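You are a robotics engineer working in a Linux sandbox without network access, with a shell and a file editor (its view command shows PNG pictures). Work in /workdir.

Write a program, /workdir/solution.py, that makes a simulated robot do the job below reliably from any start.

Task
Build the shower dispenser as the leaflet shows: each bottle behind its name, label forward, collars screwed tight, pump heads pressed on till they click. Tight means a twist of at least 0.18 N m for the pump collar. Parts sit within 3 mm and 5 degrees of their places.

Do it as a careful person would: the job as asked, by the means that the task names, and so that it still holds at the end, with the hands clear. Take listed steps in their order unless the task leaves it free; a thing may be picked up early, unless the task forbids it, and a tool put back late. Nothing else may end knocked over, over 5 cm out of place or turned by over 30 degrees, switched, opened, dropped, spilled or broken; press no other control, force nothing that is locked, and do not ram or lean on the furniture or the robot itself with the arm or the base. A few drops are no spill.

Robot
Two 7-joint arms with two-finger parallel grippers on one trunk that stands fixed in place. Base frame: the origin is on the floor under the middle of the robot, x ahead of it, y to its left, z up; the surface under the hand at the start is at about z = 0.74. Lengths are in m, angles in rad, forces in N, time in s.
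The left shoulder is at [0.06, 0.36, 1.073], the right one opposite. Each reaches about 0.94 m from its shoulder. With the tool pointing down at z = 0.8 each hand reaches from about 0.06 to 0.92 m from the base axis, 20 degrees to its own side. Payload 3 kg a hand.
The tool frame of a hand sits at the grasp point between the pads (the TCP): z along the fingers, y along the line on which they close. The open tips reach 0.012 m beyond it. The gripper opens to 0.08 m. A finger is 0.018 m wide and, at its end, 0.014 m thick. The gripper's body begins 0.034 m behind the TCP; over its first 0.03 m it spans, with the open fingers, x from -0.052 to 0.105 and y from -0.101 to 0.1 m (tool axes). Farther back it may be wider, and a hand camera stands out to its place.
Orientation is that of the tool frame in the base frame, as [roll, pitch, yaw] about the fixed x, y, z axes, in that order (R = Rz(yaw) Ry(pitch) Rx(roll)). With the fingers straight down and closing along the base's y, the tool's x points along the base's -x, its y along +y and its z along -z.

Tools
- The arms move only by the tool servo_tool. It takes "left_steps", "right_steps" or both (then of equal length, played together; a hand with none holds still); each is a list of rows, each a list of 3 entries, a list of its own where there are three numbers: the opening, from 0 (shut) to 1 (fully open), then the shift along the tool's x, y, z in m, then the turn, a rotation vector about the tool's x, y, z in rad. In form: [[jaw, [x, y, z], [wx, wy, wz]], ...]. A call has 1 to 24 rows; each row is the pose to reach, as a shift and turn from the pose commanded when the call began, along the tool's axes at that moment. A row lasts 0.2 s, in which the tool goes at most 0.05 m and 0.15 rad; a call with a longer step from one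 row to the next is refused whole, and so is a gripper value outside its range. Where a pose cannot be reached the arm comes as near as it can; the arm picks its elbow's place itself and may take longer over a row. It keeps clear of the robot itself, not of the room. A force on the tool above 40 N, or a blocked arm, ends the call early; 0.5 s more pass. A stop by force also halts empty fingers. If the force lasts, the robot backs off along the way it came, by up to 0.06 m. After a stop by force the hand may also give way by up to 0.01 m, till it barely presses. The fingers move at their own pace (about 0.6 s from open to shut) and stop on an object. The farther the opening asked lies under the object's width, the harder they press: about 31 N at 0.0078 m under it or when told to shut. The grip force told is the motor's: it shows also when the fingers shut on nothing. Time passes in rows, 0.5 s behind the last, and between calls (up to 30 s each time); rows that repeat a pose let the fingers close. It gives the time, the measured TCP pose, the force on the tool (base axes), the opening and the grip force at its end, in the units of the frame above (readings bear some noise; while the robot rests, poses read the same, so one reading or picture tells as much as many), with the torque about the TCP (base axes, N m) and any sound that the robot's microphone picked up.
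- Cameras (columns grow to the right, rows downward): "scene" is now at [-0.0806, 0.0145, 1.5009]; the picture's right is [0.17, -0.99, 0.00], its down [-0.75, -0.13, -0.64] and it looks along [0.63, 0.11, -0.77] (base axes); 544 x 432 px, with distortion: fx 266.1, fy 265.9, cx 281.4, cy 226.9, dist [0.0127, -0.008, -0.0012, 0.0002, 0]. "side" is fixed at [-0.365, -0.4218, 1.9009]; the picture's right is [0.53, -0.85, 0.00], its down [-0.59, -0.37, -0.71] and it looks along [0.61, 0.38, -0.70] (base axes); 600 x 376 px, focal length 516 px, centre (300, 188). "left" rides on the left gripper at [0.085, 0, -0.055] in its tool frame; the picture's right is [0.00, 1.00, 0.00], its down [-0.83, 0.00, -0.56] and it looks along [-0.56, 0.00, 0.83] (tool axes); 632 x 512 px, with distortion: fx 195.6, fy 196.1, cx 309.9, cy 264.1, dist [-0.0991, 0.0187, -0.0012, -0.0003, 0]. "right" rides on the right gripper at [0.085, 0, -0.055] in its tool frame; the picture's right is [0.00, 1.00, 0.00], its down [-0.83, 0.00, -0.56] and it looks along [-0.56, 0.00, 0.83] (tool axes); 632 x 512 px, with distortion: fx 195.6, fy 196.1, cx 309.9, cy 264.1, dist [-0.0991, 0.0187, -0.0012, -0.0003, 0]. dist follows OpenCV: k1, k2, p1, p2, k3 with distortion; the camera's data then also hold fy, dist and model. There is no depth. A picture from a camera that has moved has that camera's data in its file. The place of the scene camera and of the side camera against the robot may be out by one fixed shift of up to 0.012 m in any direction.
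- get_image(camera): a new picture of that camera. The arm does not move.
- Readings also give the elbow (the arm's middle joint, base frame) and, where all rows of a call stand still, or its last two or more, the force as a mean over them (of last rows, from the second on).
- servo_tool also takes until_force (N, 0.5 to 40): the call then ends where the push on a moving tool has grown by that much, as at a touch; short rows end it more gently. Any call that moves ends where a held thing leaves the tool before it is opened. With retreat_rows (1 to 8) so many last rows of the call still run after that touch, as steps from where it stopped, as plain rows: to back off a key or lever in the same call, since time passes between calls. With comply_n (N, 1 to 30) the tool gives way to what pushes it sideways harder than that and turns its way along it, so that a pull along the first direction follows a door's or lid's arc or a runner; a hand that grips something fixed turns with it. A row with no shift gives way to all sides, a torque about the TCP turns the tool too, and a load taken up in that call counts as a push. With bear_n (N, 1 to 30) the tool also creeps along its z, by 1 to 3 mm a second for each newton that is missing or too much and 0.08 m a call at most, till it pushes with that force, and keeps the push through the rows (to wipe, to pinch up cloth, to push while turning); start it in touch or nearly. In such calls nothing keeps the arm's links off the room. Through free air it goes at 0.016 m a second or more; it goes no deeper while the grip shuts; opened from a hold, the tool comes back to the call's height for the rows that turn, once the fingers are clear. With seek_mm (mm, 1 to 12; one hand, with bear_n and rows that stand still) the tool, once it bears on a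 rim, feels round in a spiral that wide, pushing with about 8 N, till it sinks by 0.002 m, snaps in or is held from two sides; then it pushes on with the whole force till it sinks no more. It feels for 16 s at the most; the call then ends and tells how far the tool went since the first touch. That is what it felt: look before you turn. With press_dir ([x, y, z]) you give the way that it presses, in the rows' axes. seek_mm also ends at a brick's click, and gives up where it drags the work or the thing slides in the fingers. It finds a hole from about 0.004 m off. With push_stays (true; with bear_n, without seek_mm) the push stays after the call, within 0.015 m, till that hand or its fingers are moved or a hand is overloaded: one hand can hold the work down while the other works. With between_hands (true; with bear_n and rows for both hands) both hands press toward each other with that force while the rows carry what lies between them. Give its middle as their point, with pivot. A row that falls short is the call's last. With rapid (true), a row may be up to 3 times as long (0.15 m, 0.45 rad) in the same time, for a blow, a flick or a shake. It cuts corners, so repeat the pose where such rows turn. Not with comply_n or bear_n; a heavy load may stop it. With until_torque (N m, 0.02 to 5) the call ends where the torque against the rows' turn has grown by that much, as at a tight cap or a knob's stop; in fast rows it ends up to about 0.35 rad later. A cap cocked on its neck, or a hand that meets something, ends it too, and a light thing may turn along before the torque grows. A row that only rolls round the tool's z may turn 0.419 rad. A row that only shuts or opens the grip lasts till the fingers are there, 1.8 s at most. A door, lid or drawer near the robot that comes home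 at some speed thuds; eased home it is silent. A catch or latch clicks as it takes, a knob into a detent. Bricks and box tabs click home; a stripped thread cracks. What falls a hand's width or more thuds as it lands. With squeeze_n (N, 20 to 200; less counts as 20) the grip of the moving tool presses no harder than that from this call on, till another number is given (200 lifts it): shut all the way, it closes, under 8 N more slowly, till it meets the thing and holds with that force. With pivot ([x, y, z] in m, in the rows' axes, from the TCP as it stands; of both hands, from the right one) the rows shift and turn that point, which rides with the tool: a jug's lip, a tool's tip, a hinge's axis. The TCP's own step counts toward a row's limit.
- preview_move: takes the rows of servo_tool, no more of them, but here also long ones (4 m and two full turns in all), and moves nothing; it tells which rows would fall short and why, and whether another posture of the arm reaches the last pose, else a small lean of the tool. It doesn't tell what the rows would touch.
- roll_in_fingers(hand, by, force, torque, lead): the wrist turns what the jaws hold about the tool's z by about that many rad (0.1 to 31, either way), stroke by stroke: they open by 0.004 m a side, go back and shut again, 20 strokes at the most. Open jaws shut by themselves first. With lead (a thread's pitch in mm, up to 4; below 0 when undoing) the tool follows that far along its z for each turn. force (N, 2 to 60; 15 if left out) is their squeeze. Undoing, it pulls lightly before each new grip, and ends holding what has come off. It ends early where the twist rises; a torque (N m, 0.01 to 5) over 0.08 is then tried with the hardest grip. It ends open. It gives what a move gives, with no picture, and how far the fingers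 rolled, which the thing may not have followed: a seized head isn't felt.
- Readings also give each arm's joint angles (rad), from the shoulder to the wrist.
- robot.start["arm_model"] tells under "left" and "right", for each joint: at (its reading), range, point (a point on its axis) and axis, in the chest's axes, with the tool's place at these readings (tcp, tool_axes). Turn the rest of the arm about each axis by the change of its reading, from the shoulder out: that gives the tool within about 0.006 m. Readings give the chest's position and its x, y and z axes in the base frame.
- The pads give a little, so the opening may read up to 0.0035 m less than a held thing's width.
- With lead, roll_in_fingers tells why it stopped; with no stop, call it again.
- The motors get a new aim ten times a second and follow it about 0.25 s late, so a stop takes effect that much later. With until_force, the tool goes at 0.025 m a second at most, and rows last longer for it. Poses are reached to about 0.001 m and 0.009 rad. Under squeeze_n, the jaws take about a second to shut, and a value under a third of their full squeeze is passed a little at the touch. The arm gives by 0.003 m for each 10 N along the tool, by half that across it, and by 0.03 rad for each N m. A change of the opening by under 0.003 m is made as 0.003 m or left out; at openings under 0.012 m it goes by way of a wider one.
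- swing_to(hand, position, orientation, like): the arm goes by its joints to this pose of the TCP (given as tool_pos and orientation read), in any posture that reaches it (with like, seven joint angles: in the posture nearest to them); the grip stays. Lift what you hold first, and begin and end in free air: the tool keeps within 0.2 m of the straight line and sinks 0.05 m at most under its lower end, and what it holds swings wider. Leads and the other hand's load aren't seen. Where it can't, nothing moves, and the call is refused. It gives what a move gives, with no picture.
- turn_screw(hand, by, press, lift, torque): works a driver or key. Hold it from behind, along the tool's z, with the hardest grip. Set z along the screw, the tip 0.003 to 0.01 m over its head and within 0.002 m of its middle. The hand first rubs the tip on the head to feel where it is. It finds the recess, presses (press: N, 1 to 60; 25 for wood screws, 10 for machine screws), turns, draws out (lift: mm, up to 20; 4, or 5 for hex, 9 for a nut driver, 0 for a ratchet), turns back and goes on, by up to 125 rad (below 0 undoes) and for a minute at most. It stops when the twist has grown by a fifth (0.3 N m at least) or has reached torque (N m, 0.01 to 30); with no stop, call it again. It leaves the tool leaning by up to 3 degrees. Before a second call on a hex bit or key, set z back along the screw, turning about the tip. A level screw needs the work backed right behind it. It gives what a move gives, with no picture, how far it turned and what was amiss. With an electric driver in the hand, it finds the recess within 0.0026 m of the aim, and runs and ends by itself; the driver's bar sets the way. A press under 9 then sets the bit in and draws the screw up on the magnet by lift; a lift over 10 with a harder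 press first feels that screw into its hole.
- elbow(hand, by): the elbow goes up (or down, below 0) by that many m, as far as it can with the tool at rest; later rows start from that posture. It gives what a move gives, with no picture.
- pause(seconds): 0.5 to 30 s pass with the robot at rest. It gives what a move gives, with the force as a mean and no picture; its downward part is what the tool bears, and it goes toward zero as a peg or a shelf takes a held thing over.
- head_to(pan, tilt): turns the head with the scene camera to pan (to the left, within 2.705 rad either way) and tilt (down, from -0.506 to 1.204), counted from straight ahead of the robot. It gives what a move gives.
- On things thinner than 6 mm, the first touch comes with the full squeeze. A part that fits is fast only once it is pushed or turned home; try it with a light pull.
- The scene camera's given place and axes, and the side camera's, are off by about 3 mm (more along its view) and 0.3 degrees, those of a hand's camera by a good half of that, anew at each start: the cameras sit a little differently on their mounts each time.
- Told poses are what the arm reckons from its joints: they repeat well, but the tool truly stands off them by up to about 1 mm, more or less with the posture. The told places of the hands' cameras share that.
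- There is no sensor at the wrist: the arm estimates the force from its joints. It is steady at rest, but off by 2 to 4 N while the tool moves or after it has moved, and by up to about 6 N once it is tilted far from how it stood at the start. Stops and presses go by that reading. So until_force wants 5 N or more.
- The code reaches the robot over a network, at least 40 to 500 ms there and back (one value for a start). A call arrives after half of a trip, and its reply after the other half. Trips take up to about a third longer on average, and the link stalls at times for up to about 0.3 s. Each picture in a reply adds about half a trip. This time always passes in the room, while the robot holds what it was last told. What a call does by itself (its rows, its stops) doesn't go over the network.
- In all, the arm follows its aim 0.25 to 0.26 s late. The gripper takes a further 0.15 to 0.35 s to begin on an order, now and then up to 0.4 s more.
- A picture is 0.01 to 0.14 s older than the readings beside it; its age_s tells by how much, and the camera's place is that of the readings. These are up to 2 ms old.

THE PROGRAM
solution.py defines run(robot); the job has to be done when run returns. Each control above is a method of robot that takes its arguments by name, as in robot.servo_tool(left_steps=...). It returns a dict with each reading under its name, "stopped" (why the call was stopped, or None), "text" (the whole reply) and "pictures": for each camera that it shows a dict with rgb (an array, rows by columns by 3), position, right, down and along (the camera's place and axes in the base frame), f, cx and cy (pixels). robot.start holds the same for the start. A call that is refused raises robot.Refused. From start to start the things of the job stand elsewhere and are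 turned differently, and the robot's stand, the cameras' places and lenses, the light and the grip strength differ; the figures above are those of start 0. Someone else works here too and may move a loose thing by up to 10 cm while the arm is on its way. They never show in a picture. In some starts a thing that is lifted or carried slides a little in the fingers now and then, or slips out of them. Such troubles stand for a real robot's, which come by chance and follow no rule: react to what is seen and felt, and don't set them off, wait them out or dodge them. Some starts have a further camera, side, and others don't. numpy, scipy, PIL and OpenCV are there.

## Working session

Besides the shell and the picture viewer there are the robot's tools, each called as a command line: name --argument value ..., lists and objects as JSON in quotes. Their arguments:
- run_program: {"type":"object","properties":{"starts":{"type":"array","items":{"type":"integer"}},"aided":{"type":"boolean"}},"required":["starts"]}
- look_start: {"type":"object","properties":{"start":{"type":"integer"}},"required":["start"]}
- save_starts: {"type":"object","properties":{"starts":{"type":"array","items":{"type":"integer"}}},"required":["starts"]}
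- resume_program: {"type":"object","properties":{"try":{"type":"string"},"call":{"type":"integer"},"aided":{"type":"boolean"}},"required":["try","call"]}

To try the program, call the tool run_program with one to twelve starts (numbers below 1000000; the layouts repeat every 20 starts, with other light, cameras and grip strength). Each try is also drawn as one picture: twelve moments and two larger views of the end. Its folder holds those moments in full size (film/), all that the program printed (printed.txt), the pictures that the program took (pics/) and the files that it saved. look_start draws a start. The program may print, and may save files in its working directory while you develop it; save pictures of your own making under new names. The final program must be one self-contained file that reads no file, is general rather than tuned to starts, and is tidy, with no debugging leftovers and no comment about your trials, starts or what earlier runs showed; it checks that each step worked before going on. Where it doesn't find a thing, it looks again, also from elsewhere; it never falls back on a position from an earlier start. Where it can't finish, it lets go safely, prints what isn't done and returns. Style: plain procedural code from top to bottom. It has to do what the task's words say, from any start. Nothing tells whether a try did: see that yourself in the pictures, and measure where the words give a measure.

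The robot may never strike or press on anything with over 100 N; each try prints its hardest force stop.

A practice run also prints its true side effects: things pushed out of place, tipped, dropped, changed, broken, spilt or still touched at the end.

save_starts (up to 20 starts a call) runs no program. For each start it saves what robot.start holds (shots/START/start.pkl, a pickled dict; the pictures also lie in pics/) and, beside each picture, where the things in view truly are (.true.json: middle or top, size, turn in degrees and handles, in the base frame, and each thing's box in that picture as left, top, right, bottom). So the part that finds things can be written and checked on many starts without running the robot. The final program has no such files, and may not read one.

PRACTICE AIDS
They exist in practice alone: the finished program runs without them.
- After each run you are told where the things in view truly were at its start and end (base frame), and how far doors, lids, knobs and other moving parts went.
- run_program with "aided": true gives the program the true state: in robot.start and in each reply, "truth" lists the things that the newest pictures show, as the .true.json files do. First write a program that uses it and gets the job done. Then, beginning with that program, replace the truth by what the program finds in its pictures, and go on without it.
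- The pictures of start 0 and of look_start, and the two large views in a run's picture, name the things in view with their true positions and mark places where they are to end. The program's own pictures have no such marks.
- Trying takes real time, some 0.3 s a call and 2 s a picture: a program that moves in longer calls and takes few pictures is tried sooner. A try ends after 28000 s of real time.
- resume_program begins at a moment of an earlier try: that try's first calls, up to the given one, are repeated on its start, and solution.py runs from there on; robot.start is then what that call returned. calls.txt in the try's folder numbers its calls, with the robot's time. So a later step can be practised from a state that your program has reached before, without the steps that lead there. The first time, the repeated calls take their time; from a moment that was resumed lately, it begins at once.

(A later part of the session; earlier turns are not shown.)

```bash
def join(v):
    return shift(*v[:3]) @ spin(z=v[3]) @ spin(v[4], v[5]) @ DOWN


def stretch(hand, T):
    """The distance from the shoulder to the wrist that a tool pose asks for."""
    d = T[:3, 3] - 0.207 * T[:3, 2] - shoulder(hand)
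    along = d @ T[:3, 2]
    return np.hypot(np.sqrt(d @ d - along * along) - 0.088, along)


def obstacles(thing):
    """All else as upright prisms: frame, half lengths, corner radius and top."""
    prisms = []
    for is_round, T, half in blockers_for(thing) + placed([LEAFLET], world.kit):
        longest = T[:3, np.argmax(half * norm(T[:2, :3], axis=0))]
        frame = shift(*T[:3, 3]) @ spin(z=np.arctan2(longest[1], longest[0]))
        a, b, c = np.abs(frame[:3, :3].T @ T[:3, :3]) @ half
        radius = min(a, b) if is_round and abs(T[2, 2]) > 0.9 else 0
        prisms.append((frame, a - radius, b - radius, radius, T[2, 3] + c))
    return prisms


def clearance(P, prisms):
    """The least gap, up to 0.03 m, between points and prisms; a gap in height counts threefold."""
    least, low, centre = 0.03, P[:, 2].min(), P[:, :2].mean(0)
    for frame, a, b, radius, top in prisms:
        if top > low - least / 3 and np.hypot(*(frame[:2, 3] - centre)) < 0.2 + a + b:
            near = P[P[:, 2] < top + least / 3]
            x, y = np.abs((near[:, :2] - frame[:2, 3]) @ frame[:2, :2]).T
            aside = np.hypot(np.maximum(x - a, 0), np.maximum(y - b, 0)) - radius
            least = min(least, np.maximum(aside, 3 * (near[:, 2] - top)).min())
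    return least


def pose_cost(hand, T, points, prisms, lift=0.0):
    """How awkward a tool pose is: endless where the arm can't take it or the hand has no room."""
    if T[2, 2] > -np.cos(56 * DEG) or abs(T[2, 1]) > np.sin(14 * DEG):
        return np.inf
    reach = max(stretch(hand, T), stretch(hand, shift(z=lift) @ T))
    heading = bearing(hand, T[:3, 3])
    wrist = SIDE[hand] * (split(hand, T)[3] - heading)
    wound = abs(wrist + 45 * DEG)
    # The elbow swings outward as the wrist winds up; it has to stay over the work place.
    outward = (0.36 + np.clip(norm(T[:2, 3] - shoulder(hand)[:2]) - 0.46, 0, 0.32) * SIDE[hand] * np.sin(heading)
               + max(0, 0.02 - 0.038 * wrist) * np.cos(heading) - max(0.35, SIDE[hand] * world.kit[1, 3] + 0.415))
    if reach > 0.707 or wound > 138 * DEG or outward > 0.03:
        return np.inf
    P = apply(T, points)
    gap = clearance(P, prisms)
    if gap < 0.002 or P[:, 2].min() < world.kit[2, 3] + 0.0008 or P[:len(PALM), 2].min() < world.kit[2, 3] + 0.004:
        return np.inf
    return (150 * max(0, reach - 0.69) + 4 * max(0, wound - 110 * DEG) + 150 * max(0, outward)
            + 400 * max(0, 0.012 - gap) + 0.2 * abs(wrist + 0.4))


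def ceiling(thing):
    """A height at which a foot or finger passes over everything else."""
    return max(prism[-1] for prism in obstacles(thing)[:-1]) + 0.015


def hold_pose(tip, yaw, tilt):
    """The tool pose in a part's frame that has the finger tips at the given height on it."""
    return hand_pose((0, 0, tip + 0.007 * np.cos(tilt) + 0.009 * abs(np.sin(tilt))), yaw, tilt) @ shift(z=-0.005)


def plan_grasp(thing, goal, alike):
    """The easiest way to take a part and set it down at goal, or at goal turned by one of alike.
    Where room is short the hand leans, or stands aside so that one finger draws the part in."""
    kind, prisms, top = KINDS[thing.kind], obstacles(thing), ceiling(thing)
    yaws = np.arange(0, 360, 5)
    ways = yaws if kind.ways is None else kind.ways
    asides = (0, -0.01, 0.01, -0.018, 0.018) if thing.kind in ('collar', 'head') else (0,)
    hands = [h for h in HANDS if (inv(world.kit) @ thing.pose)[1, 3] * SIDE[h] > -0.1]
    options = sorted((abs(tilt) / 10 + 200 * abs(aside) + kind.tips.index(tip), hand, tip, tilt * DEG, aside)
                     for hand, tip, tilt, aside in product(hands, kind.tips, span(55, 5), asides))
    best = SimpleNamespace(cost=np.inf)
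    for base, hand, tip, tilt, aside in options:
        if base > best.cost - 0.5:
            break
        opening = kind.width + (0.016 if thing.kind in ('collar', 'head') else 0.024) + 2 * abs(aside)
        if aside:
            opening -= 0.006
        wide, narrow = hand_points(opening), hand_points(kind.width + 0.01)
        holds = {yaw: hold_pose(tip, yaw * DEG, tilt) for yaw in yaws}
        puts = {}
        for way in ways:
            take = holds[way] @ shift(y=aside)
            cost = base + pose_cost(hand, thing.pose @ take, wide, prisms, top - thing.pose[2, 3])
            for turn in (yaws if alike is None else alike) if cost < best.cost else ():
                yaw = (way + turn) % 360
                if yaw not in puts:
                    puts[yaw] = pose_cost(hand, goal @ holds[yaw], narrow, prisms, top - goal[2, 3])
                total = cost + puts[yaw] + 0.3 * abs(wrap(yaw_of(thing.pose) - yaw_of(goal) - turn * DEG))
                if total < best.cost:
                    best = SimpleNamespace(cost=total, hand=hand, take=take, opening=opening,
                                           goal=goal @ spin(z=turn * DEG))
    return best


def plan_relay(thing, goal):
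    """A way to stand a part on a free place of the board from where it can be taken to goal."""
    prisms, start = obstacles(thing), thing.pose
    spots = apply(world.kit, grid(np.arange(-0.15, 0.1, 0.03), span(0.3, 0.03), [0]))
    spots = [p for p in spots if clearance(p + grid(span(0.03, 0.01), span(0.03, 0.01), [0]), prisms) > 0.025]
    between = (start[:3, 3] + apply(goal, np.array([-0.15, 0, 0]))) / 2
    for spot in sorted(spots, key=lambda p: norm(p - between))[:12:2]:
        relay = plan_grasp(thing, shift(*spot), None)
        if np.isfinite(relay.cost):
            thing.pose = relay.goal
            onward = plan_grasp(thing, goal, KINDS[thing.kind].alike)
            thing.pose = start
            if np.isfinite(onward.cost) or lean_of(start) > 10 * DEG:
                return relay
    raise Trouble(f'there is no way to take the {thing.kind}')


def viewpoint(hand, point, yaw):
    """A tool pose in easy reach from which the camera looks down on a point of the board."""
    inward = shoulder(hand) + [0.4, -0.2 * SIDE[hand], 0] - point
    inward = np.r_[inward[:2] / norm(inward[:2]), 0]
    above = np.r_[point[:2], world.kit[2, 3] + 0.2]
    options = [(hand_pose(above + pull * inward, yaw + turn), 20 * pull + 2 * abs(turn))
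               for pull in np.arange(0, 0.35, 0.03) for turn in span(60 * DEG, 20 * DEG)]
    points, prisms = hand_points(0.08), obstacles(None)
    return min(options, key=lambda option: option[1] + pose_cost(hand, option[0], points, prisms))[0]


def plan_strokes(collar):
    """The hand with the widest free arc round a collar, and that arc's ends."""
    point, prisms = np.r_[collar.pose[:2, 3], world.kit[2, 3] + 0.127], obstacles(collar)
    points, best = hand_points(0.042), (-np.inf,)
    for hand in HANDS:
        bonus = 0.5 * (hand == world.busy) - 100 * max(0, stretch(hand, hand_pose(point, 0)) - 0.69)
        low = None
        for yaw in easy_yaw(hand, point) + span(120 * DEG, 5 * DEG):
            T = hand_pose(point, yaw)
            if np.isinf(pose_cost(hand, T, points, prisms, 0.05)) or clearance(apply(T, points), prisms) < 0.0035:
                low = None
                continue
            low = yaw if low is None else low
            if 30 * DEG < yaw - low < 202 * DEG:
                best = max(best, (yaw - low + bonus, hand, low, yaw))
    if len(best) == 1:
        raise Trouble('there is no room to turn a collar')
    return best[1:]
E
cat > f_move.py <<'E'


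# ---------------------------------------------------------------- moving and looking

def reading(hand, name):
    return world.reply[f'{hand}_{name}']


def tool_pose(hand):
    """The measured tool pose, with the correction from the hand's last picture."""
    T = shift(*reading(hand, 'tool_pos'))
    T[:3, :3] = Rotation.from_euler('xyz', reading(hand, 'orientation')).as_matrix()
    return world.correction[hand] @ T


def servo(hand, poses, opening=None, **options):
    """One call of rows; tells whether it ended at a touch that was asked for."""
    if opening is not None:
        world.opening[hand] = min(opening, 0.08)
    steps = [untwist(inv(world.aim[hand]) @ T) for T in poses]
    rows = [[float(world.opening[hand] / 0.08), d[:3].tolist(), d[3:].tolist()] for d in steps]
    world.reply = world.robot.servo_tool(**{f'{hand}_steps': rows}, **options)
    stopped = world.reply['stopped']
    world.aim[hand] = tool_pose(hand) if stopped else poses[-1]
    if stopped and 'as much as was asked' not in stopped:
        raise Trouble(stopped)
    return bool(stopped)


def move(hand, T, opening=None, step=0.045, **options):
    """Goes straight to T in rows of at most step; tells whether a touch ended it."""
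    start = split(hand, world.aim[hand])
    d = split(hand, T) - start
    turn = 0.4 if np.abs(d[[0, 1, 2, 4, 5]]).max() < 1e-6 else min(0.14, 4.5 * step + 0.01)
    n = int(max(norm(d[:3]) / step, (abs(d[3]) + norm(d[4:])) / turn)) + 1
    path = [join(start + d * (i + 1) / n) for i in range(n)]
    return any(servo(hand, path[i:i + 24], opening, **options) for i in range(0, n, 24))


def rise(hand, by, step=0.045):
    move(hand, shift(z=by) @ world.aim[hand], step=step)


def set_jaws(hand, opening, **options):
    servo(hand, [world.aim[hand]], opening, **options)


def wait(seconds):
    world.reply = world.robot.pause(seconds=seconds)


def travel(hand, T, opening=None):
    """Goes up, over everything on the board, and down to T; more slowly with a part in hand."""
    points = hand_points(0.08)
    if world.held:
        points = np.vstack([points, apply(world.in_hand, SHAPES[world.held.kind]['edges'][:, :3])])
    hang = max(-(points @ pose[2, :3]).min() for pose in (world.aim[hand], T))
    height = max(ceiling(world.held) + hang, T[2, 3])
    lift, cruise = (0.016, 0.03) if world.held else (0.045, 0.045)
    if world.aim[hand][2, 3] < height - 0.002:
        rise(hand, height - world.aim[hand][2, 3], lift)
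    move(hand, shift(z=height - T[2, 3]) @ T, opening, cruise)
    if T[2, 3] < height - 0.0005:
        move(hand, T, step=cruise)
    if norm(tool_pose(hand)[:3, 3] - T[:3, 3]) > 0.01:
        world.aim[hand] = tool_pose(hand)
        raise Trouble('the arm did not get there')


def park(hand):
    travel(hand, world.kit @ hand_pose((-0.15, 0.28 * SIDE[hand], 0.3), 0))


def use(hand):
    """Only one hand is over the work at a time."""
    if world.busy not in (None, hand):
        park(world.busy)
    world.busy = hand


def snapshot(hand):
    """A picture from the hand at rest, placed by the arm's own readings."""
    wait(0.7)
    picture = world.robot.get_image(camera=hand)['pictures'][hand]
    world.correction[hand] = np.eye(4)
    world.aim[hand] = tool_pose(hand)
    world.mount.setdefault(hand, inv(world.aim[hand]) @ camera_pose(picture))
    return make_view(picture, hand, world.aim[hand], reading(hand, 'opening'))


def look(hand):
    """A picture placed by the kit in it, which also corrects the hand's own place."""
    view = snapshot(hand)
    if world.held:
        world.held.pose = view['tool'] @ world.in_hand
    world.correction[hand] = align(view)
    world.aim[hand] = view['tool']
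    if world.held:
        world.held.pose = view['tool'] @ world.in_hand
    return view


def views_from(hand, places, take=look):
    """Pictures from over each (point, yaw)."""
    use(hand)
    views = []
    for point, yaw in places:
        travel(hand, viewpoint(hand, point, yaw), 0.08)
        views.append(take(hand))
    return views
E
cat > g_steps.py <<'E'


# ---------------------------------------------------------------- finding everything

def overview(hand):
    """Places from which a hand sees its half of the board from two sides."""
    return [(apply(world.kit, np.array([x, y * SIDE[hand], 0])), yaw_of(world.kit) + yaw * SIDE[hand] * DEG)
            for x, y, yaw in ((-0.08, 0.05, 0), (-0.03, 0.23, 0), (0, 0.23, -90))]


def of_kind(kind):
    return [t for t in world.things if t.kind == kind]


def find_work_place():
    """Finds the kit and calibrates both cameras on it; gives the pictures taken for that."""
    for x in (None, 0.4, 0.55):
        for hand in HANDS if x else ():
            move(hand, hand_pose((x, 0.22 * SIDE[hand], 1.08), 0))
        world.kit = find_kit([snapshot(hand) for hand in HANDS])
        if world.kit is not None:
            break
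    else:
        raise Trouble('the kit is not to be seen')
    park('left')
    views = []
    for hand, kit_sigma in (('right', 0.005), ('left', 0.0003)):
        own = views_from(hand, overview(hand), snapshot)
        if calibrate(hand, own, kit_sigma) < 0.35:
            raise Trouble('the kit does not look as it should')
        views += own
    for view in views:
        align(view)
    return views


def survey():
    """Finds all parts; gives the bottle for each slot, by the colours of bottles and name plates."""
    views = find_work_place()
    for kind in KINDS:
        locate(of_kind(kind), views, apply(world.kit, np.array([-0.03, 0, 0])), 0.38)
    find_missing()
    plates = [apply(world.kit, grid([-0.0312], y + span(0.024, 0.002), np.arange(0.009, 0.022, 0.002))) for y in SLOTS]
    order = np.argsort([redness(plate, views, solids_of(world.things)) for plate in plates])
    for bottle in of_kind('bottle'):
        bottle.hue = bottle_hue(bottle.pose, views, blockers_for(bottle))
    return dict(zip(order, sorted(of_kind('bottle'), key=lambda t: t.hue)))


def lose(thing, point):
    thing.pose, thing.last_seen = None, point.copy()


def find_missing():
    """Looks for parts that are not where they were: round their last place, then everywhere."""
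    for thing in world.things:
        if thing.pose is None and thing.last_seen is not None:
            side = (inv(world.kit) @ shift(*thing.last_seen))[1, 3]
            hand = world.busy if abs(side) < 0.1 else 'left' if side > 0 else 'right'
            easy = easy_yaw(hand, thing.last_seen)
            views = views_from(hand, [(thing.last_seen, easy + SIDE[hand] * turn * DEG) for turn in (50, -40)])
            locate([thing], views, thing.last_seen, 0.17)
    for far_side in (False, True):
        if all(t.pose is not None for t in world.things):
            return
        views = []
        for hand in sorted(HANDS, key=lambda h: h != world.busy):
            places = overview(hand)
            if far_side:
                places = [(point + [0.09, 0, 0], yaw - SIDE[hand] * 60 * DEG) for point, yaw in places]
            views += views_from(hand, places)
        for kind in KINDS:
            locate(of_kind(kind), views, world.kit[:3, 3], 0.5)
    for thing in world.things:
        if thing.pose is None:
            raise Trouble(f'a {thing.kind} is not to be found')


def check_loose_parts(view, thing):
    """Follows the part to be taken, and makes sure that it and those round it are still there."""
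    start = thing.pose
    for other in world.things:
        if other is thing or (other.slot is None and norm(other.pose[:3, 3] - start[:3, 3]) < 0.2):
            pose, support, shown = fit_resting(other, other.pose, [view], COARSE if other is thing else FINE)
            if other is thing and support > 0.38:
                thing.pose = pose
            elif other is thing or (support < 0.25 and shown > 0.8):
                lose(other, other.pose[:3, 3])
    if any(t.pose is None for t in world.things):
        raise Trouble('a part has been moved')
    if thing.kind == 'bottle':
        read_label(thing, view)
    change = untwist(inv(start) @ thing.pose)
    if norm(change[:3]) > 0.004 or norm(change[3:]) > 8 * DEG:
        raise Trouble(f'the {thing.kind} is not quite where it was')


# ---------------------------------------------------------------- taking and setting down

def holds(hand, thing):
    return reading(hand, 'grip_force') > 5 and -0.005 < reading(hand, 'opening') - KINDS[thing.kind].width < 0.003


def pick(thing, grasp):
    hand = grasp.hand
    use(hand)
    travel(hand, shift(z=0.05) @ thing.pose @ grasp.take, grasp.opening)
    check_loose_parts(look(hand), thing)
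    if move(hand, thing.pose @ grasp.take, until_force=8):
        if world.aim[hand][2, 3] - (thing.pose @ grasp.take)[2, 3] > 0.002:
            raise Trouble(f'the hand met something on its way to the {thing.kind}')
    view = look(hand)
    pose, support, _ = fit_resting(thing, thing.pose, [view])
    if support < 0.28 or norm(pose[:3, 3] - thing.pose[:3, 3]) > 0.004:
        raise Trouble(f'the {thing.kind} is not between the fingers')
    set_jaws(hand, 0, squeeze_n=200)
    if not holds(hand, thing):
        raise Trouble(f'the fingers did not close on the {thing.kind}')
    # The fingers draw the part to their middle.
    aside = (inv(view['tool']) @ grip_frame(view['tool'], thing.pose))[1, 3]
    world.held, world.in_hand = thing, shift(y=-aside) @ inv(view['tool']) @ thing.pose
    world.origin = view['tool'] @ world.in_hand


def seat_over(base, thing, goal, view):
    """The goal, moved onto the axis of the part underneath as the picture shows that."""
    shape = SHAPES[base.kind]
    top = base.pose @ shift(z=shape['edges'][:, 2].max())
    pose, support, _ = fit(shape, base.pose, [view], blockers_for(base), top, [0.001, 0.001, 0.0001, 0.006, 0.006, 0.01])
    if support < 0.3:
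        return goal
    base.pose = pose
    return shift(*(pose @ inv(pose @ inv(top) @ pose) @ top)[:2, 3] * 0) @ goal


def line_up(thing, hand, goal, base, height):
    """Brings the held part over its goal and measures both; gives the goal as seen."""
    for _ in range(3):
        move(hand, shift(z=height) @ goal @ inv(world.in_hand), step=0.02)
        if not holds(hand, thing):
            raise Trouble(f'the {thing.kind} has left the fingers')
        view = look(hand)
        thing.pose = fit_held(thing, view)
        change = untwist(inv(view['tool'] @ world.in_hand) @ thing.pose)
        world.in_hand = inv(view['tool']) @ thing.pose
        if base:
            goal = seat_over(base, goal, view)
        if norm(change[:3]) < 0.002 and norm(change[3:]) < 3 * DEG:
            break
    return goal


def lower(thing, hand, goal, base):
    """Carries the held part to its goal and lets it down till it rests there."""
    kind = KINDS[thing.kind]
    high = max(kind.above, ceiling(thing) - goal[2, 3])
    travel(hand, shift(z=high) @ goal @ inv(world.in_hand))
    if high > kind.above + 0.005:
        goal = line_up(thing, hand, goal, base, high)
    for attempt in range(4):
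        goal = line_up(thing, hand, goal, base, kind.above)
        seated = goal @ inv(world.in_hand)
        move(hand, shift(z=kind.above - 0.002) @ seated)
        move(hand, shift(z=-0.004) @ seated, until_force=8)
        if world.aim[hand][2, 3] - seated[2, 3] > kind.slack and attempt > 0:
            servo(hand, [world.aim[hand]] * 2, bear_n=8, seek_mm=3, press_dir=(-world.aim[hand][2, :3]).tolist())
            world.aim[hand] = tool_pose(hand)
            move(hand, shift(z=seated[2, 3] - 0.004 - world.aim[hand][2, 3]) @ world.aim[hand], until_force=8)
        if world.aim[hand][2, 3] - seated[2, 3] < kind.slack:
            return goal
        rise(hand, seated[2, 3] + kind.above - world.aim[hand][2, 3], 0.016)
    raise Trouble(f'the {thing.kind} does not go in')


def press_down(hand, depth):
    """A firm, slow push straight down; tells whether something clicked."""
    move(hand, shift(z=-depth) @ world.aim[hand], step=0.001, until_force=28)
    return bool(world.reply.get('heard'))


def let_go(hand):
    thing = world.held
    thing.pose = tool_pose(hand) @ world.in_hand
    set_jaws(hand, KINDS[thing.kind].width + 0.01)
    world.held = None
    rise(hand, 0.05, 0.025)


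def see_at(thing, goal, view):
    """Measures a part that should now rest at goal or a little over it."""
    guesses = search(SHAPES[thing.kind], [spin(z=yaw_of(goal))],
                     goal[:3, 3] + grid(span(0.002, 0.001), span(0.002, 0.001), np.arange(-0.007, 0.025, 0.001)),
                     [view], 3, 0.002)
    height = {'bottle': 0.0005, 'pump': 0.0005}.get(thing.kind, 0.001)
    fits = [fit_resting(thing, guess, [view], height=height) for guess in [goal] + guesses]
    pose, support, _ = max(fits, key=lambda f: f[1] + 0.04 * (f is fits[0]))
    if support < 0.36:
        lose(thing, goal[:3, 3])
        raise Trouble(f'the {thing.kind} is not where it was put')
    thing.pose = pose
    if thing.kind == 'bottle':
        read_label(thing, view)


def sits_at(thing, goal, height=0.002):
    kind, d = KINDS[thing.kind], thing.pose[:3, 3] - goal[:3, 3]
    turned = min(abs(wrap(yaw_of(thing.pose) - yaw_of(goal) - a * DEG)) for a in kind.alike) if kind.alike else 0
    return norm(d[:2]) < 0.003 and -0.007 < d[2] < height and turned < 4 * DEG and lean_of(thing.pose) < 4 * DEG


def recover(thing, goal):
    """After trouble: puts back what is still held, draws the hand up, and sees where the part is."""
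    hand = world.busy
    wait(1.0)
    world.aim[hand] = tool_pose(hand)
    if world.held and holds(hand, thing):
        back = world.origin @ inv(world.in_hand)
        travel(hand, shift(z=KINDS[thing.kind].above) @ back)
        move(hand, shift(z=-0.002) @ back, until_force=8)
        let_go(hand)
    elif world.held:
        world.held = None
        lose(thing, world.aim[hand][:3, 3])
    elif world.opening[hand] == 0:
        set_jaws(hand, reading(hand, 'opening') + 0.012)


def install(thing, slot, base=None):
    """Puts one part in its place and checks that it sits there."""
    kind = KINDS[thing.kind]
    goal = world.kit @ shift(0, SLOTS[slot], kind.seat)
    trouble = None
    for _ in range(7):
        find_missing()
        grasp = plan_grasp(thing, goal, kind.alike)
        relay = np.isinf(grasp.cost)
        if relay:
            grasp = plan_relay(thing, goal)
        try:
            pick(thing, grasp)
            seat = lower(thing, grasp.hand, grasp.goal, None if relay else base)
            if thing.kind == 'head' and not relay:
                press_down(grasp.hand, 0.02)
            let_go(grasp.hand)
            see_at(thing, seat, look(grasp.hand))
            if thing.kind == 'head' and not relay:
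                click_home(thing, grasp.hand, goal)
        except Trouble as error:
            trouble = error
            recover(thing, goal)
            continue
        if sits_at(thing, goal):
            thing.slot = slot
            return
    raise Trouble(trouble or f'the {thing.kind} does not sit in its place')


def click_home(head, hand, goal):
    """Presses a head that still stands high with the shut fingers."""
    for _ in range(2):
        if not sits_at(head, goal, 0.012) or sits_at(head, goal):
            return
        touch = hand_pose(apply(head.pose, np.array([0, 0, 0.03])), split(hand, world.aim[hand])[3])
        move(hand, shift(z=0.02) @ touch, 0)
        move(hand, shift(z=0.004) @ touch)
        press_down(hand, 0.023)
        rise(hand, 0.04)
        set_jaws(hand, 0.05)
        see_at(head, goal, look(hand))


# ---------------------------------------------------------------- screwing

def stroke(hand, point, low, high, squeeze):
    """One turn of the collar to the right; gives the twist that it then holds against."""
    move(hand, hand_pose(point, high), 0.042)
    set_jaws(hand, 0, squeeze_n=squeeze)
    if not 0.029 < reading(hand, 'opening') < 0.037:
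        raise Trouble('the fingers did not close on the collar')
    rise(hand, -0.0015)
    move(hand, hand_pose(world.aim[hand][:3, 3], low))
    wait(0.5)
    gripping = reading(hand, 'wrist_torque')[2]
    set_jaws(hand, 0.042, squeeze_n=200)
    wait(0.5)
    return gripping - reading(hand, 'wrist_torque')[2]


def screw(collar):
    """Turns a collar down till, stroke after stroke, it holds well over the twist that is asked."""
    hand, low, high = plan_strokes(collar)
    use(hand)
    height = world.kit[2, 3] + 0.131
    travel(hand, hand_pose((*collar.pose[:2, 3], height + 0.045), high), 0.046)
    see_at(collar, collar.pose, look(hand))
    point = np.r_[collar.pose[:2, 3], height]
    if move(hand, hand_pose(point, high), until_force=8) and world.aim[hand][2, 3] > height + 0.002:
        raise Trouble('the hand met something on its way to the collar')
    squeeze, twists = 28, [0]
    while not (twists[-1] > 0.22 and twists[-2] > 0.13):
        if len(twists) * (high - low) > 1800 * DEG:
            raise Trouble('a collar does not get tight')
        if twists[-1] > 0.13 and twists[-1] < 0.26:
            squeeze += 4
        twists.append(stroke(hand, point, low, high, squeeze))
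    rise(hand, 0.045)
    seat = shift(z=world.kit[2, 3] + SCREWED_SEAT - collar.pose[2, 3]) @ collar.pose
    see_at(collar, seat, look(hand))
    if not sits_at(collar, seat):
        raise Trouble('a collar is tight but not down')


# ---------------------------------------------------------------- the job

def easiest(kind, slot):
    """The loose part of a kind that is easiest to bring to a slot."""
    goal = world.kit @ shift(0, SLOTS[slot], KINDS[kind].seat)
    return min((t for t in of_kind(kind) if t.slot is None), key=lambda t: plan_grasp(t, goal, KINDS[kind].alike).cost)


def in_slot(kind, slot):
    return next(t for t in of_kind(kind) if t.slot == slot)


def build(undone):
    bottles = survey()
    for slot in range(3):
        install(bottles[slot], slot)
    undone.remove('bottles')
    install(of_kind('bar')[0], 1)
    undone.remove('locking bar')
    for slot in (2, 1, 0):
        install(easiest('pump', slot), slot, in_slot('bottle', slot))
    undone.remove('pumps')
    for slot in (2, 1, 0):
        install(easiest('collar', slot), slot, in_slot('pump', slot))
        screw(in_slot('collar', slot))
    undone.remove('collars')
    for slot in (2, 1, 0):
        install(easiest('head', slot), slot, in_slot('pump', slot))
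    undone.remove('pump heads')


def stand_clear():
    """Opens the working hand and takes it away from the work."""
    hand = world.busy
    if hand is None:
        return
    world.aim[hand] = tool_pose(hand)
    if world.opening[hand] == 0:
        set_jaws(hand, reading(hand, 'opening') + 0.01)
    world.held = None
    park(hand)


def run(robot):
    kinds = ['bar'] + ['bottle', 'pump', 'collar', 'head'] * 3
    vars(world).update(robot=robot, reply=robot.start, kit=None, busy=None, held=None, mount={},
                       correction={hand: np.eye(4) for hand in HANDS}, opening={hand: 0.08 for hand in HANDS},
                       things=[SimpleNamespace(kind=kind, pose=None, last_seen=None, slot=None, hue=None,
                                               label_weight=0.0) for kind in kinds])
    world.aim = {hand: tool_pose(hand) for hand in HANDS}
    undone = ['bottles', 'locking bar', 'pumps', 'collars', 'pump heads']
    try:
        build(undone)
    except (Trouble, robot.Refused) as error:
        print(f'Stopped: {error}. Not done: {", ".join(undone)}.')
    try:
        stand_clear()
    except (Trouble, robot.Refused) as error:
        print(f'The hand is not clear of the work: {error}.')
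    if not undone:
        print('The dispenser is built.')
E
python - <<'E'
s=open('g_steps.py').read()
a=s.index("def seat_over("); b=s.index("def line_up(")
s=s[:a]+'''def seat_over(base, goal, view):
    """The goal, moved over the top of the part underneath as the picture shows that."""
    shape = SHAPES[base.kind]
    top = shift(z=shape['edges'][:, 2].max())
    pose, support, _ = fit(shape, base.pose, [view], blockers_for(base), base.pose @ top,
                           [0.001, 0.001, 0.0001, 0.006, 0.006, 0.01])
    if support > 0.3:
        base.pose = pose
    return shift(*(base.pose @ top - goal)[:2, 3]) @ goal


'''+s[b:]
open('g_steps.py','w').write(s)
s=open('d_parts.py').read()
a=s.index("def overlaps("); b=s.index("def recognise(")
s=s[:a]+'''def overlaps(thing, pose):
    """Whether the part at pose would take up the room of another."""
    core = np.vstack([apply(middle, grid(*[span(0.6, 0.3)] * 3) * half)
                      for _, middle, half in placed(SHAPES[thing.kind]['solids'], pose)])
    return any((np.abs(apply(inv(middle), core)) < 0.7 * half).all(1).any()
               for _, middle, half in solids_of(t for t in world.things if t is not thing))


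'''+s[b:]
open('d_parts.py','w').write(s)
E
cd ../tmp; cat > t12.py <<'E'
from h import *
import json
def layout(s):
    tj=json.load(open(glob.glob(f'/workdir/shots/{s}/pics/*scene.true.json')[0])); al={}
    for f in glob.glob(f'/workdir/shots/{s}/pics/*.true.json'):
        tj=json.load(open(f)); tj=tj if isinstance(tj,list) else tj[[k for k in tj if isinstance(tj[k],list)][0]]
        for t in tj:
            if 'foot_top_z' in t: al[t['name'],tuple(t['centre'])]=t
    T=true_things(al.values())
    for t in T: t.slot=None; t.hue=None; t.last_seen=None
    world.things=T; C=of_kind('bar')[0].pose; world.kit=shift(C[0,3]+.14,C[1,3],.752); world.busy='left'; world.held=None
def desc(t,g):
    if np.isinf(g.cost): return 'NONE'
    return '%s%.0f'%(g.hand[0],g.cost)+('t%.0f'%(lean_of(g.take@DOWN)/DEG) if lean_of(g.take@DOWN)>.01 else '')+('a' if abs(grip_frame(g.take,np.eye(4))[:3,1]@g.take[:3,3])>.002 else '')
if __name__=='__main__':
  for s in range(20):
    layout(s); out=[]; t0=time.time()
    def do(t,slot):
        goal=world.kit@shift(0,SLOTS[slot],KINDS[t.kind].seat); g=plan_grasp(t,goal,KINDS[t.kind].alike); out.append(desc(t,g)); t.pose=goal; t.slot=slot
    for i,n in enumerate(('gel','cond','sham')): do([t for t in world.things if n in t.name][0],i)
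    do(of_kind('bar')[0],1)
    for k in('pump','collar','head'):
        out.append('|')
        for slot in(2,1,0):
            do(easiest(k,slot),slot)
            if k=='collar':
                h,lo,hi=plan_strokes(in_slot(k,slot)); world.busy=h; out[-1]+='/%s%.0f'%(h[0],(hi-lo)/DEG); in_slot(k,slot).pose[2,3]-=.006
    print(s,len(world.things),*out,'%.0fs'%(time.time()-t0),flush=True)
E
python t12.py
```

```text
0 13 l1 l0 l0 r2 | r0 r0 r0 | r3t5/l120 r3t5/l200 r2/l125 | r2 r7t5 NONE 9s
1 13 l0 l0 l0 r2 | r1t10 r0 r0 | r2t10/l120 r3t5/l200 r2t10/l125 | r2t10 r2 r3 9s
2 13 l2t10 l1t5 l0 l3 | r3t25 r2t15 r1t5 | r4t20/l120 r6t10/l200 r2t10/r120 | r4t25 r3t15 r2t5 25s
3 13 l1t5 l0 l0 l3 | r1t5 r0 r0 | r2t5/l120 r3t5/l200 r2t10/l125 | r2t5 r1 r1 9s
4 13 l2t15 l1t5 l1 l3t5 | r2t15 r1t5 r0 | r3t15/l125 r3t5/l200 r2t10/r125 | r3t15 r2t5 r1 12s
5 13 l1 l1 l0 r2 | r0 r0 r0 | r3t5/l120 r2t10/l200 r5t10/l120 | r1 r1 r2 19s
6 13 l2 l0 l1 r2 | r0 r0 r0 | r3t5/l120 r2t10/l200 r2t10/l120 | r1 r1 r3 6s
7 13 l1 l0 l0 l3 | r0 r0 r0 | r1/l120 r3t5/l200 r2t10/l120 | r1 r1 r4 9s
8 13 l2 l0 l0 l3 | r0 r0 r0 | r1/l120 r3t5/l200 r2t10/l120 | r1 r1 r2 9s
9 13 l2 l0 l2 l2 | r0 r0 r0 | r2t10/l120 r3/l200 r1/l120 | r1 r2 r2 9s
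10 13 l0 l1 l0 l3 | r2t20 r1t10 r0 | r3t20/l125 r3t5/l200 r2t10/l120 | r4t25 r2t5 r3 14s
11 13 l1 l0 l0 r2 | r1t10 r0 r0 | r3t10/l125 r3t5/l200 r2t10/l125 | r2t10 r1 r2 9s
12 13 l0 l0 l0 r2 | r0 r0 r0 | r2/l120 r4t5/l200 r2t10/l120 | r2 r1 r2 14s
13 13 l2 l0 l0 r3 | r2t10 r1t5 r0 | r2t10/l120 r3t5/l200 r2t10/l120 | r3t10 r1 r2 9s
14 13 l0 l0 l2 r2 | r0 r0 r0 | r2/l120 r6t5/l200 r1/l120 | r2 r2 r3 21s
15 13 l0 l0 l0 r2 | r0 r0 r0 | r3/l125 r2t10/l200 r4t20/l125 | r1 r1 r1 13s
16 13 l1 l0 l0 l3 | r2t20 r1t10 r0 | r3t20/l125 r2t5/l200 r10t25a/l125 | r4t25 r2t10 r2 38s
17 13 l0 l0 l0 l2 | r0 r0 r0 | r1/l125 r3t5/l200 r1/l125 | r1 r3 r4 17s
18 13 l3 l0 l1 l2 | r0 r0 r0 | r1/l125 r3t5/l200 r2t10/l120 | r1 r1 r2 9s
19 13 l1 l0 l0 r2 | r1t10 r0 r0 | r2t10/l120 r6t5/l200 r2t10/l125 | r2t10 r2 r2 23s
```

```bash
cd /workdir; ls; ls src tmp; wc -l src/*.py; cat src/a_base.py src/b_shapes.py
```

```text
pics
runs
shots
solution.py
src
start0
tmp
src:
a_base.py
aided1.py
b_shapes.py
c_vision.py
d_parts.py
e_plan.py
f_move.py
g_steps.py
v0.py

tmp:
a.png
b.png
ba.pkl
ba.py
base.py
c.png
cam.py
dump.py
geo.py
geo2.py
h.py
logs.py
m0.png
m12.png
mont.py
mount.pkl
mount.py
o1.py
sum.py
t1.py
t10.py
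t11.py
t12.py
t2.py
t3.py
t4.py
t5.py
t6.py
t7.py
t8.py
t9.py
up.py
vis.py
  149 src/a_base.py
  265 src/aided1.py
   92 src/b_shapes.py
  220 src/c_vision.py
  144 src/d_parts.py
  178 src/e_plan.py
  110 src/f_move.py
  373 src/g_steps.py
  127 src/v0.py
 1658 total
"""Builds the shower dispenser as its leaflet shows.

Order of work: three bottles into the caddy, the locking bar over their necks, three pumps,
three collars screwed tight, three pump heads pressed on.

Everything is found by laying models of the parts on the edges in the hand cameras' pictures.
Poses are 4 x 4 matrices in the base frame. The kit frame lies on the board under the middle of
the caddy, with the name plates toward -x. A part's frame lies in the middle of its foot, with
its label or spout toward -x.
"""
from itertools import product
from types import SimpleNamespace

import cv2
import numpy as np
from numpy.linalg import inv, norm
from scipy.spatial.transform import Rotation

DEG = np.pi / 180
HANDS = ('left', 'right')
SIDE = {'left': 1, 'right': -1}
DOWN = np.diag([-1.0, 1.0, -1.0, 1.0])

# What the program knows at present: the robot, its last reply, the kit, the parts, the hands.
world = SimpleNamespace()


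class Trouble(Exception):
    """A step did not go as it should."""


# ---------------------------------------------------------------- poses and solids

def shift(x=0.0, y=0.0, z=0.0):
    T = np.eye(4)
    T[:3, 3] = x, y, z
    return T


def spin(x=0.0, y=0.0, z=0.0):
    T = np.eye(4)
    T[:3, :3] = cv2.Rodrigues(np.array([x, y, z], float))[0]
    return T


def twist(d):
    return shift(*d[:3]) @ spin(*d[3:])


def untwist(T):
    return np.r_[T[:3, 3], Rotation.from_matrix(T[:3, :3]).as_rotvec()]


def apply(T, P):
    return P @ T[:3, :3].T + T[:3, 3]


def wrap(angle):
    return (angle + np.pi) % (2 * np.pi) - np.pi


def yaw_of(T):
    return np.arctan2(T[1, 0], T[0, 0])


def lean_of(T):
    return np.arccos(np.clip(T[2, 2], -1, 1))


def grid(*axes):
    return np.stack(np.meshgrid(*axes, indexing='ij'), -1).reshape(-1, len(axes))


def span(reach, step):
    return step * np.arange(-round(reach / step), round(reach / step) + 1)


def box(x, y, z0, z1, at=np.eye(4)):
    """A solid is (is it round, pose of its middle, half sizes)."""
    return False, at @ shift(z=(z0 + z1) / 2), np.array([x, y, z1 - z0]) / 2


def rod(diameter, z0, z1, at=np.eye(4)):
    return True, at @ shift(z=(z0 + z1) / 2), np.array([diameter, diameter, z1 - z0]) / 2


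def placed(solids, T):
    return [(is_round, T @ middle, half) for is_round, middle, half in solids]


def line_points(a, b, step):
    """Rows of point and tangent along a line."""
    a, b = np.array(a, float), np.array(b, float)
    n = max(1, round(norm(b - a) / step))
    points = a + np.outer((np.arange(n) + 0.5) / n, b - a)
    return np.hstack([points, np.tile((b - a) / norm(b - a), (n, 1))])


def carried(T, edges):
    return np.hstack([apply(T, edges[:, :3]), edges[:, 3:] @ T[:3, :3].T])


def rims(solid, step):
    """Points and tangents on the sharp edges of a solid; a flat one has a single rim."""
    is_round, T, (a, b, c) = solid
    levels = (c, -c) if c else (0,)
    if is_round:
        t = np.linspace(0, 2 * np.pi, max(10, int(2 * np.pi * a / step)), endpoint=False)
        lines = [np.c_[a * np.cos(t), a * np.sin(t), 0 * t + z, -np.sin(t), np.cos(t), 0 * t] for z in levels]
    else:
        corners = [(a, b), (-a, b), (-a, -b), (a, -b)]
        lines = [line_points((*corners[i - 1], z), (*corners[i], z), step) for i in range(4) for z in levels]
        lines += [line_points((x, y, -c), (x, y, c), step) for x, y in corners if c]
    return carried(T, np.vstack(lines))


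def flanks(solid, eye, step):
    """Points and tangents on the two lines that bound a rod as seen from eye."""
    _, T, (radius, _, c) = solid
    x, y, _ = (eye - T[:3, 3]) @ T[:3, :3]
    aside = np.arccos(min(1, radius / max(np.hypot(x, y), 1e-9)))
    feet = [(radius * np.cos(t), radius * np.sin(t)) for t in np.arctan2(y, x) + np.array([aside, -aside])]
    return carried(T, np.vstack([line_points((*foot, -c), (*foot, c), step) for foot in feet]))


def hidden(P, eye, solids, grow):
    """Which points have one of the solids between them and the eye."""
    out = np.zeros(len(P), bool)
    for is_round, T, half in solids:
        half = half + grow
        p = (P - T[:3, 3]) @ T[:3, :3]
        d = (eye - T[:3, 3]) @ T[:3, :3] - p + 1e-12
        t0, t1 = (-half - p) / d, (half - p) / d
        enter, leave = np.minimum(t0, t1).max(1), np.maximum(t0, t1).min(1)
        if is_round:
            a, b = (d[:, :2] ** 2).sum(1), (p[:, :2] * d[:, :2]).sum(1)
            root = np.sqrt(np.maximum(b * b - a * ((p[:, :2] ** 2).sum(1) - half[0] ** 2), 0))
            enter, leave = np.maximum(enter, (-b - root) / a), np.minimum(leave, (-b + root) / a)
        out |= np.maximum(enter, 0) < np.minimum(leave, 1)
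    return out


def ring(diameter, z, at=np.eye(4)):
    return rod(diameter, z, z, at)


def model(step, sharp=(), blunt=(), marks=()):
    """A shape made of solids with sharp rims, solids without, and flat marks on them."""
    return dict(step=step, solids=[*sharp, *blunt], edges=np.vstack([rims(s, step) for s in (*sharp, *marks)]))


# ---------------------------------------------------------------- the kit and the hand

SLOTS = (-0.068, 0.0, 0.068)
POSTS = (-0.105, 0.105)
BOARD = box(0.319, 0.699, -0.012, 0, shift(-0.03))
CADDY = box(0.062, 0.236, 0, 0.0297)
RACK = box(0.036, 0.1696, 0, 0.0798, shift(0.06, -0.24))
LEAFLET = box(0.4, 1.2, 0, 0.3, shift(0.42))
FIXTURES = ([CADDY, RACK] + [rod(0.0078, 0.0297, 0.13, shift(0, y)) for y in POSTS]
            + [box(0.05, 0.007, 0, 0.008, shift(-0.14, y)) for y in (-0.034, 0.034)])
POCKETS = [box(0.0395, 0.0476, 0.0297, 0.0297, shift(0, y)) for y in SLOTS]
KIT = model(0.006, [BOARD] + FIXTURES, marks=POCKETS + [box(0.3126, 0.6926, 0, 0, shift(-0.03))])
SPOUT = shift(z=0.0137) @ spin(y=-90 * DEG)
SHAPES = {
    'bottle': model(0.003, [box(0.0374, 0.0454, 0, 0.0948), rod(0.0259, 0.0948, 0.1162)],
                    marks=[ring(0.0175, 0.1162)]),
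    'bar': model(0.004, [box(0.0397, 0.2355, 0, 0.008)],
                 marks=[ring(0.0289, 0.008, shift(0, y)) for y in SLOTS]
                 + [ring(0.0092, 0.008, shift(0, y)) for y in POSTS]),
    'pump': model(0.002, [rod(0.0117, 0.078, 0.0961)],
                  [rod(0.0047, 0, 0.05), rod(0.0152, 0.055, 0.0765), rod(0.0251, 0.0765, 0.078),
                   rod(0.0068, 0.0961, 0.1031)], [ring(0.0251, 0.078), ring(0.0052, 0.1041)]),
    'collar': model(0.002, [], [rod(0.034, 0.0008, 0.0138)],
                    [ring(0.0332, 0.0003), ring(0.0334, 0.0143), ring(0.0129, 0.0143)]),
    'head': model(0.002, [], [rod(0.0203, 0, 0.0168), rod(0.0052, 0.009, 0.0276, SPOUT)],
                  [ring(0.0202, 0), ring(0.0179, 0.0181), ring(0.0052, 0.0276, SPOUT)]),
}

# How each kind of part is handled.
#   width: across the grip           tips: heights of the finger tips over the part's foot
#   ways: turns of the hand about the part (None: any)
#   alike: turns after which the part looks the same (None: any)
#   seat: height of its foot in the dispenser, over the board
#   above: how far over its seat it is lined up     slack: how far over it it may be let go
KINDS = {
    'bottle': SimpleNamespace(width=0.026, tips=[0.097], ways=None, alike=[0], seat=0.007, above=0.03, slack=0.004),
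    'bar': SimpleNamespace(width=0.04, tips=[-0.005, 0.0015], ways=[90, 270], alike=[0, 180], seat=0.102,
                           above=0.035, slack=0.005),
    'pump': SimpleNamespace(width=0.012, tips=[0.08], ways=None, alike=None, seat=0.047, above=0.084, slack=0.005),
    'collar': SimpleNamespace(width=0.034, tips=[0.002], ways=None, alike=None, seat=0.12, above=0.036, slack=0.005),
    'head': SimpleNamespace(width=0.0204, tips=[0.002], ways=[0, 180], alike=[0], seat=0.143, above=0.015,
                            slack=0.007),
}
SCREWED_SEAT = 0.114

# Where parts are kept in the kit, and how they lie once they have fallen over.
STORES = {'bar': [shift(-0.14, 0, 0.008)], 'pump': [shift(0.06, y, 0.004) for y in (-0.18, -0.24, -0.3)]}
LYING = {
    'bottle': [shift(z=0.019) @ spin(y=90 * DEG) @ shift(z=-0.055), shift(z=0.023) @ spin(x=90 * DEG) @ shift(z=-0.055)],
    'pump': [shift(z=0.0125) @ spin(y=82.5 * DEG) @ shift(z=-0.077)],
}

# The outline of one black finger pad as the hand's camera sees it, from the pad's gripping face.
PAD = np.vstack([line_points(a, b, 0.0005) for a, b in (
    ((-0.009, 0.002, -0.0054), (-0.009, 0.0065, -0.0054)),
    ((0.009, 0.002, 0.0092), (0.009, 0.007, 0.0092)),
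    ((-0.007, 0.008, -0.006), (0.006, 0.008, -0.006)),
    ((0.0089, 0.0094, -0.004), (0.0089, 0.0093, 0.007)))])


def pad_edges(opening):
    edges = carried(shift(y=opening / 2), PAD)
    return np.vstack([edges, edges * [1, -1, 1, 1, -1, 1]])


def hand_solids(opening):
    """What of the hand can stand in its own camera's way."""
    tips = [box(0.019, 0.015, -0.0065, 0.0095, shift(y=s * (opening / 2 + 0.007))) for s in (1, -1)]
    roots = [box(0.022, 0.024, -0.04, -0.003, shift(y=s * (opening / 2 + 0.019))) for s in (1, -1)]
    return tips + roots + [box(0.05, 0.22, -0.1, -0.029)]


def shell(x0, x1, y0, y1, z0, z1, step):
    """Points on the sides and the leading face of a block in the tool frame."""
    P = grid(*[np.linspace(a, b, int((b - a) / step) + 2) for a, b in ((x0, x1), (y0, y1), (z0, z1))])
    return P[np.isin(P[:, 0], (x0, x1)) | np.isin(P[:, 1], (y0, y1)) | (P[:, 2] == z1)]


PALM = np.vstack([shell(-0.024, 0.024, -0.104, 0.104, -0.1, -0.034, 0.01),
                  shell(-0.033, 0.033, -0.035, 0.035, -0.115, -0.08, 0.012),
                  shell(-0.045, 0.045, -0.045, 0.045, -0.2, -0.115, 0.02),
                  shell(-0.053, -0.03, -0.017, 0.017, -0.086, -0.044, 0.012),
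                  shell(0.06, 0.113, -0.015, 0.015, -0.087, -0.05, 0.01)])
FINGER = np.vstack([grid(np.linspace(-0.009, 0.009, 5), np.linspace(0, 0.014 + 0.26 * (0.012 - z), 4), [z])
                    for z in np.linspace(0.012, -0.034, 10)])


def hand_points(opening):
    finger = FINGER + [0, opening / 2, 0]
    return np.vstack([PALM, finger, finger * [1, -1, 1]])
```

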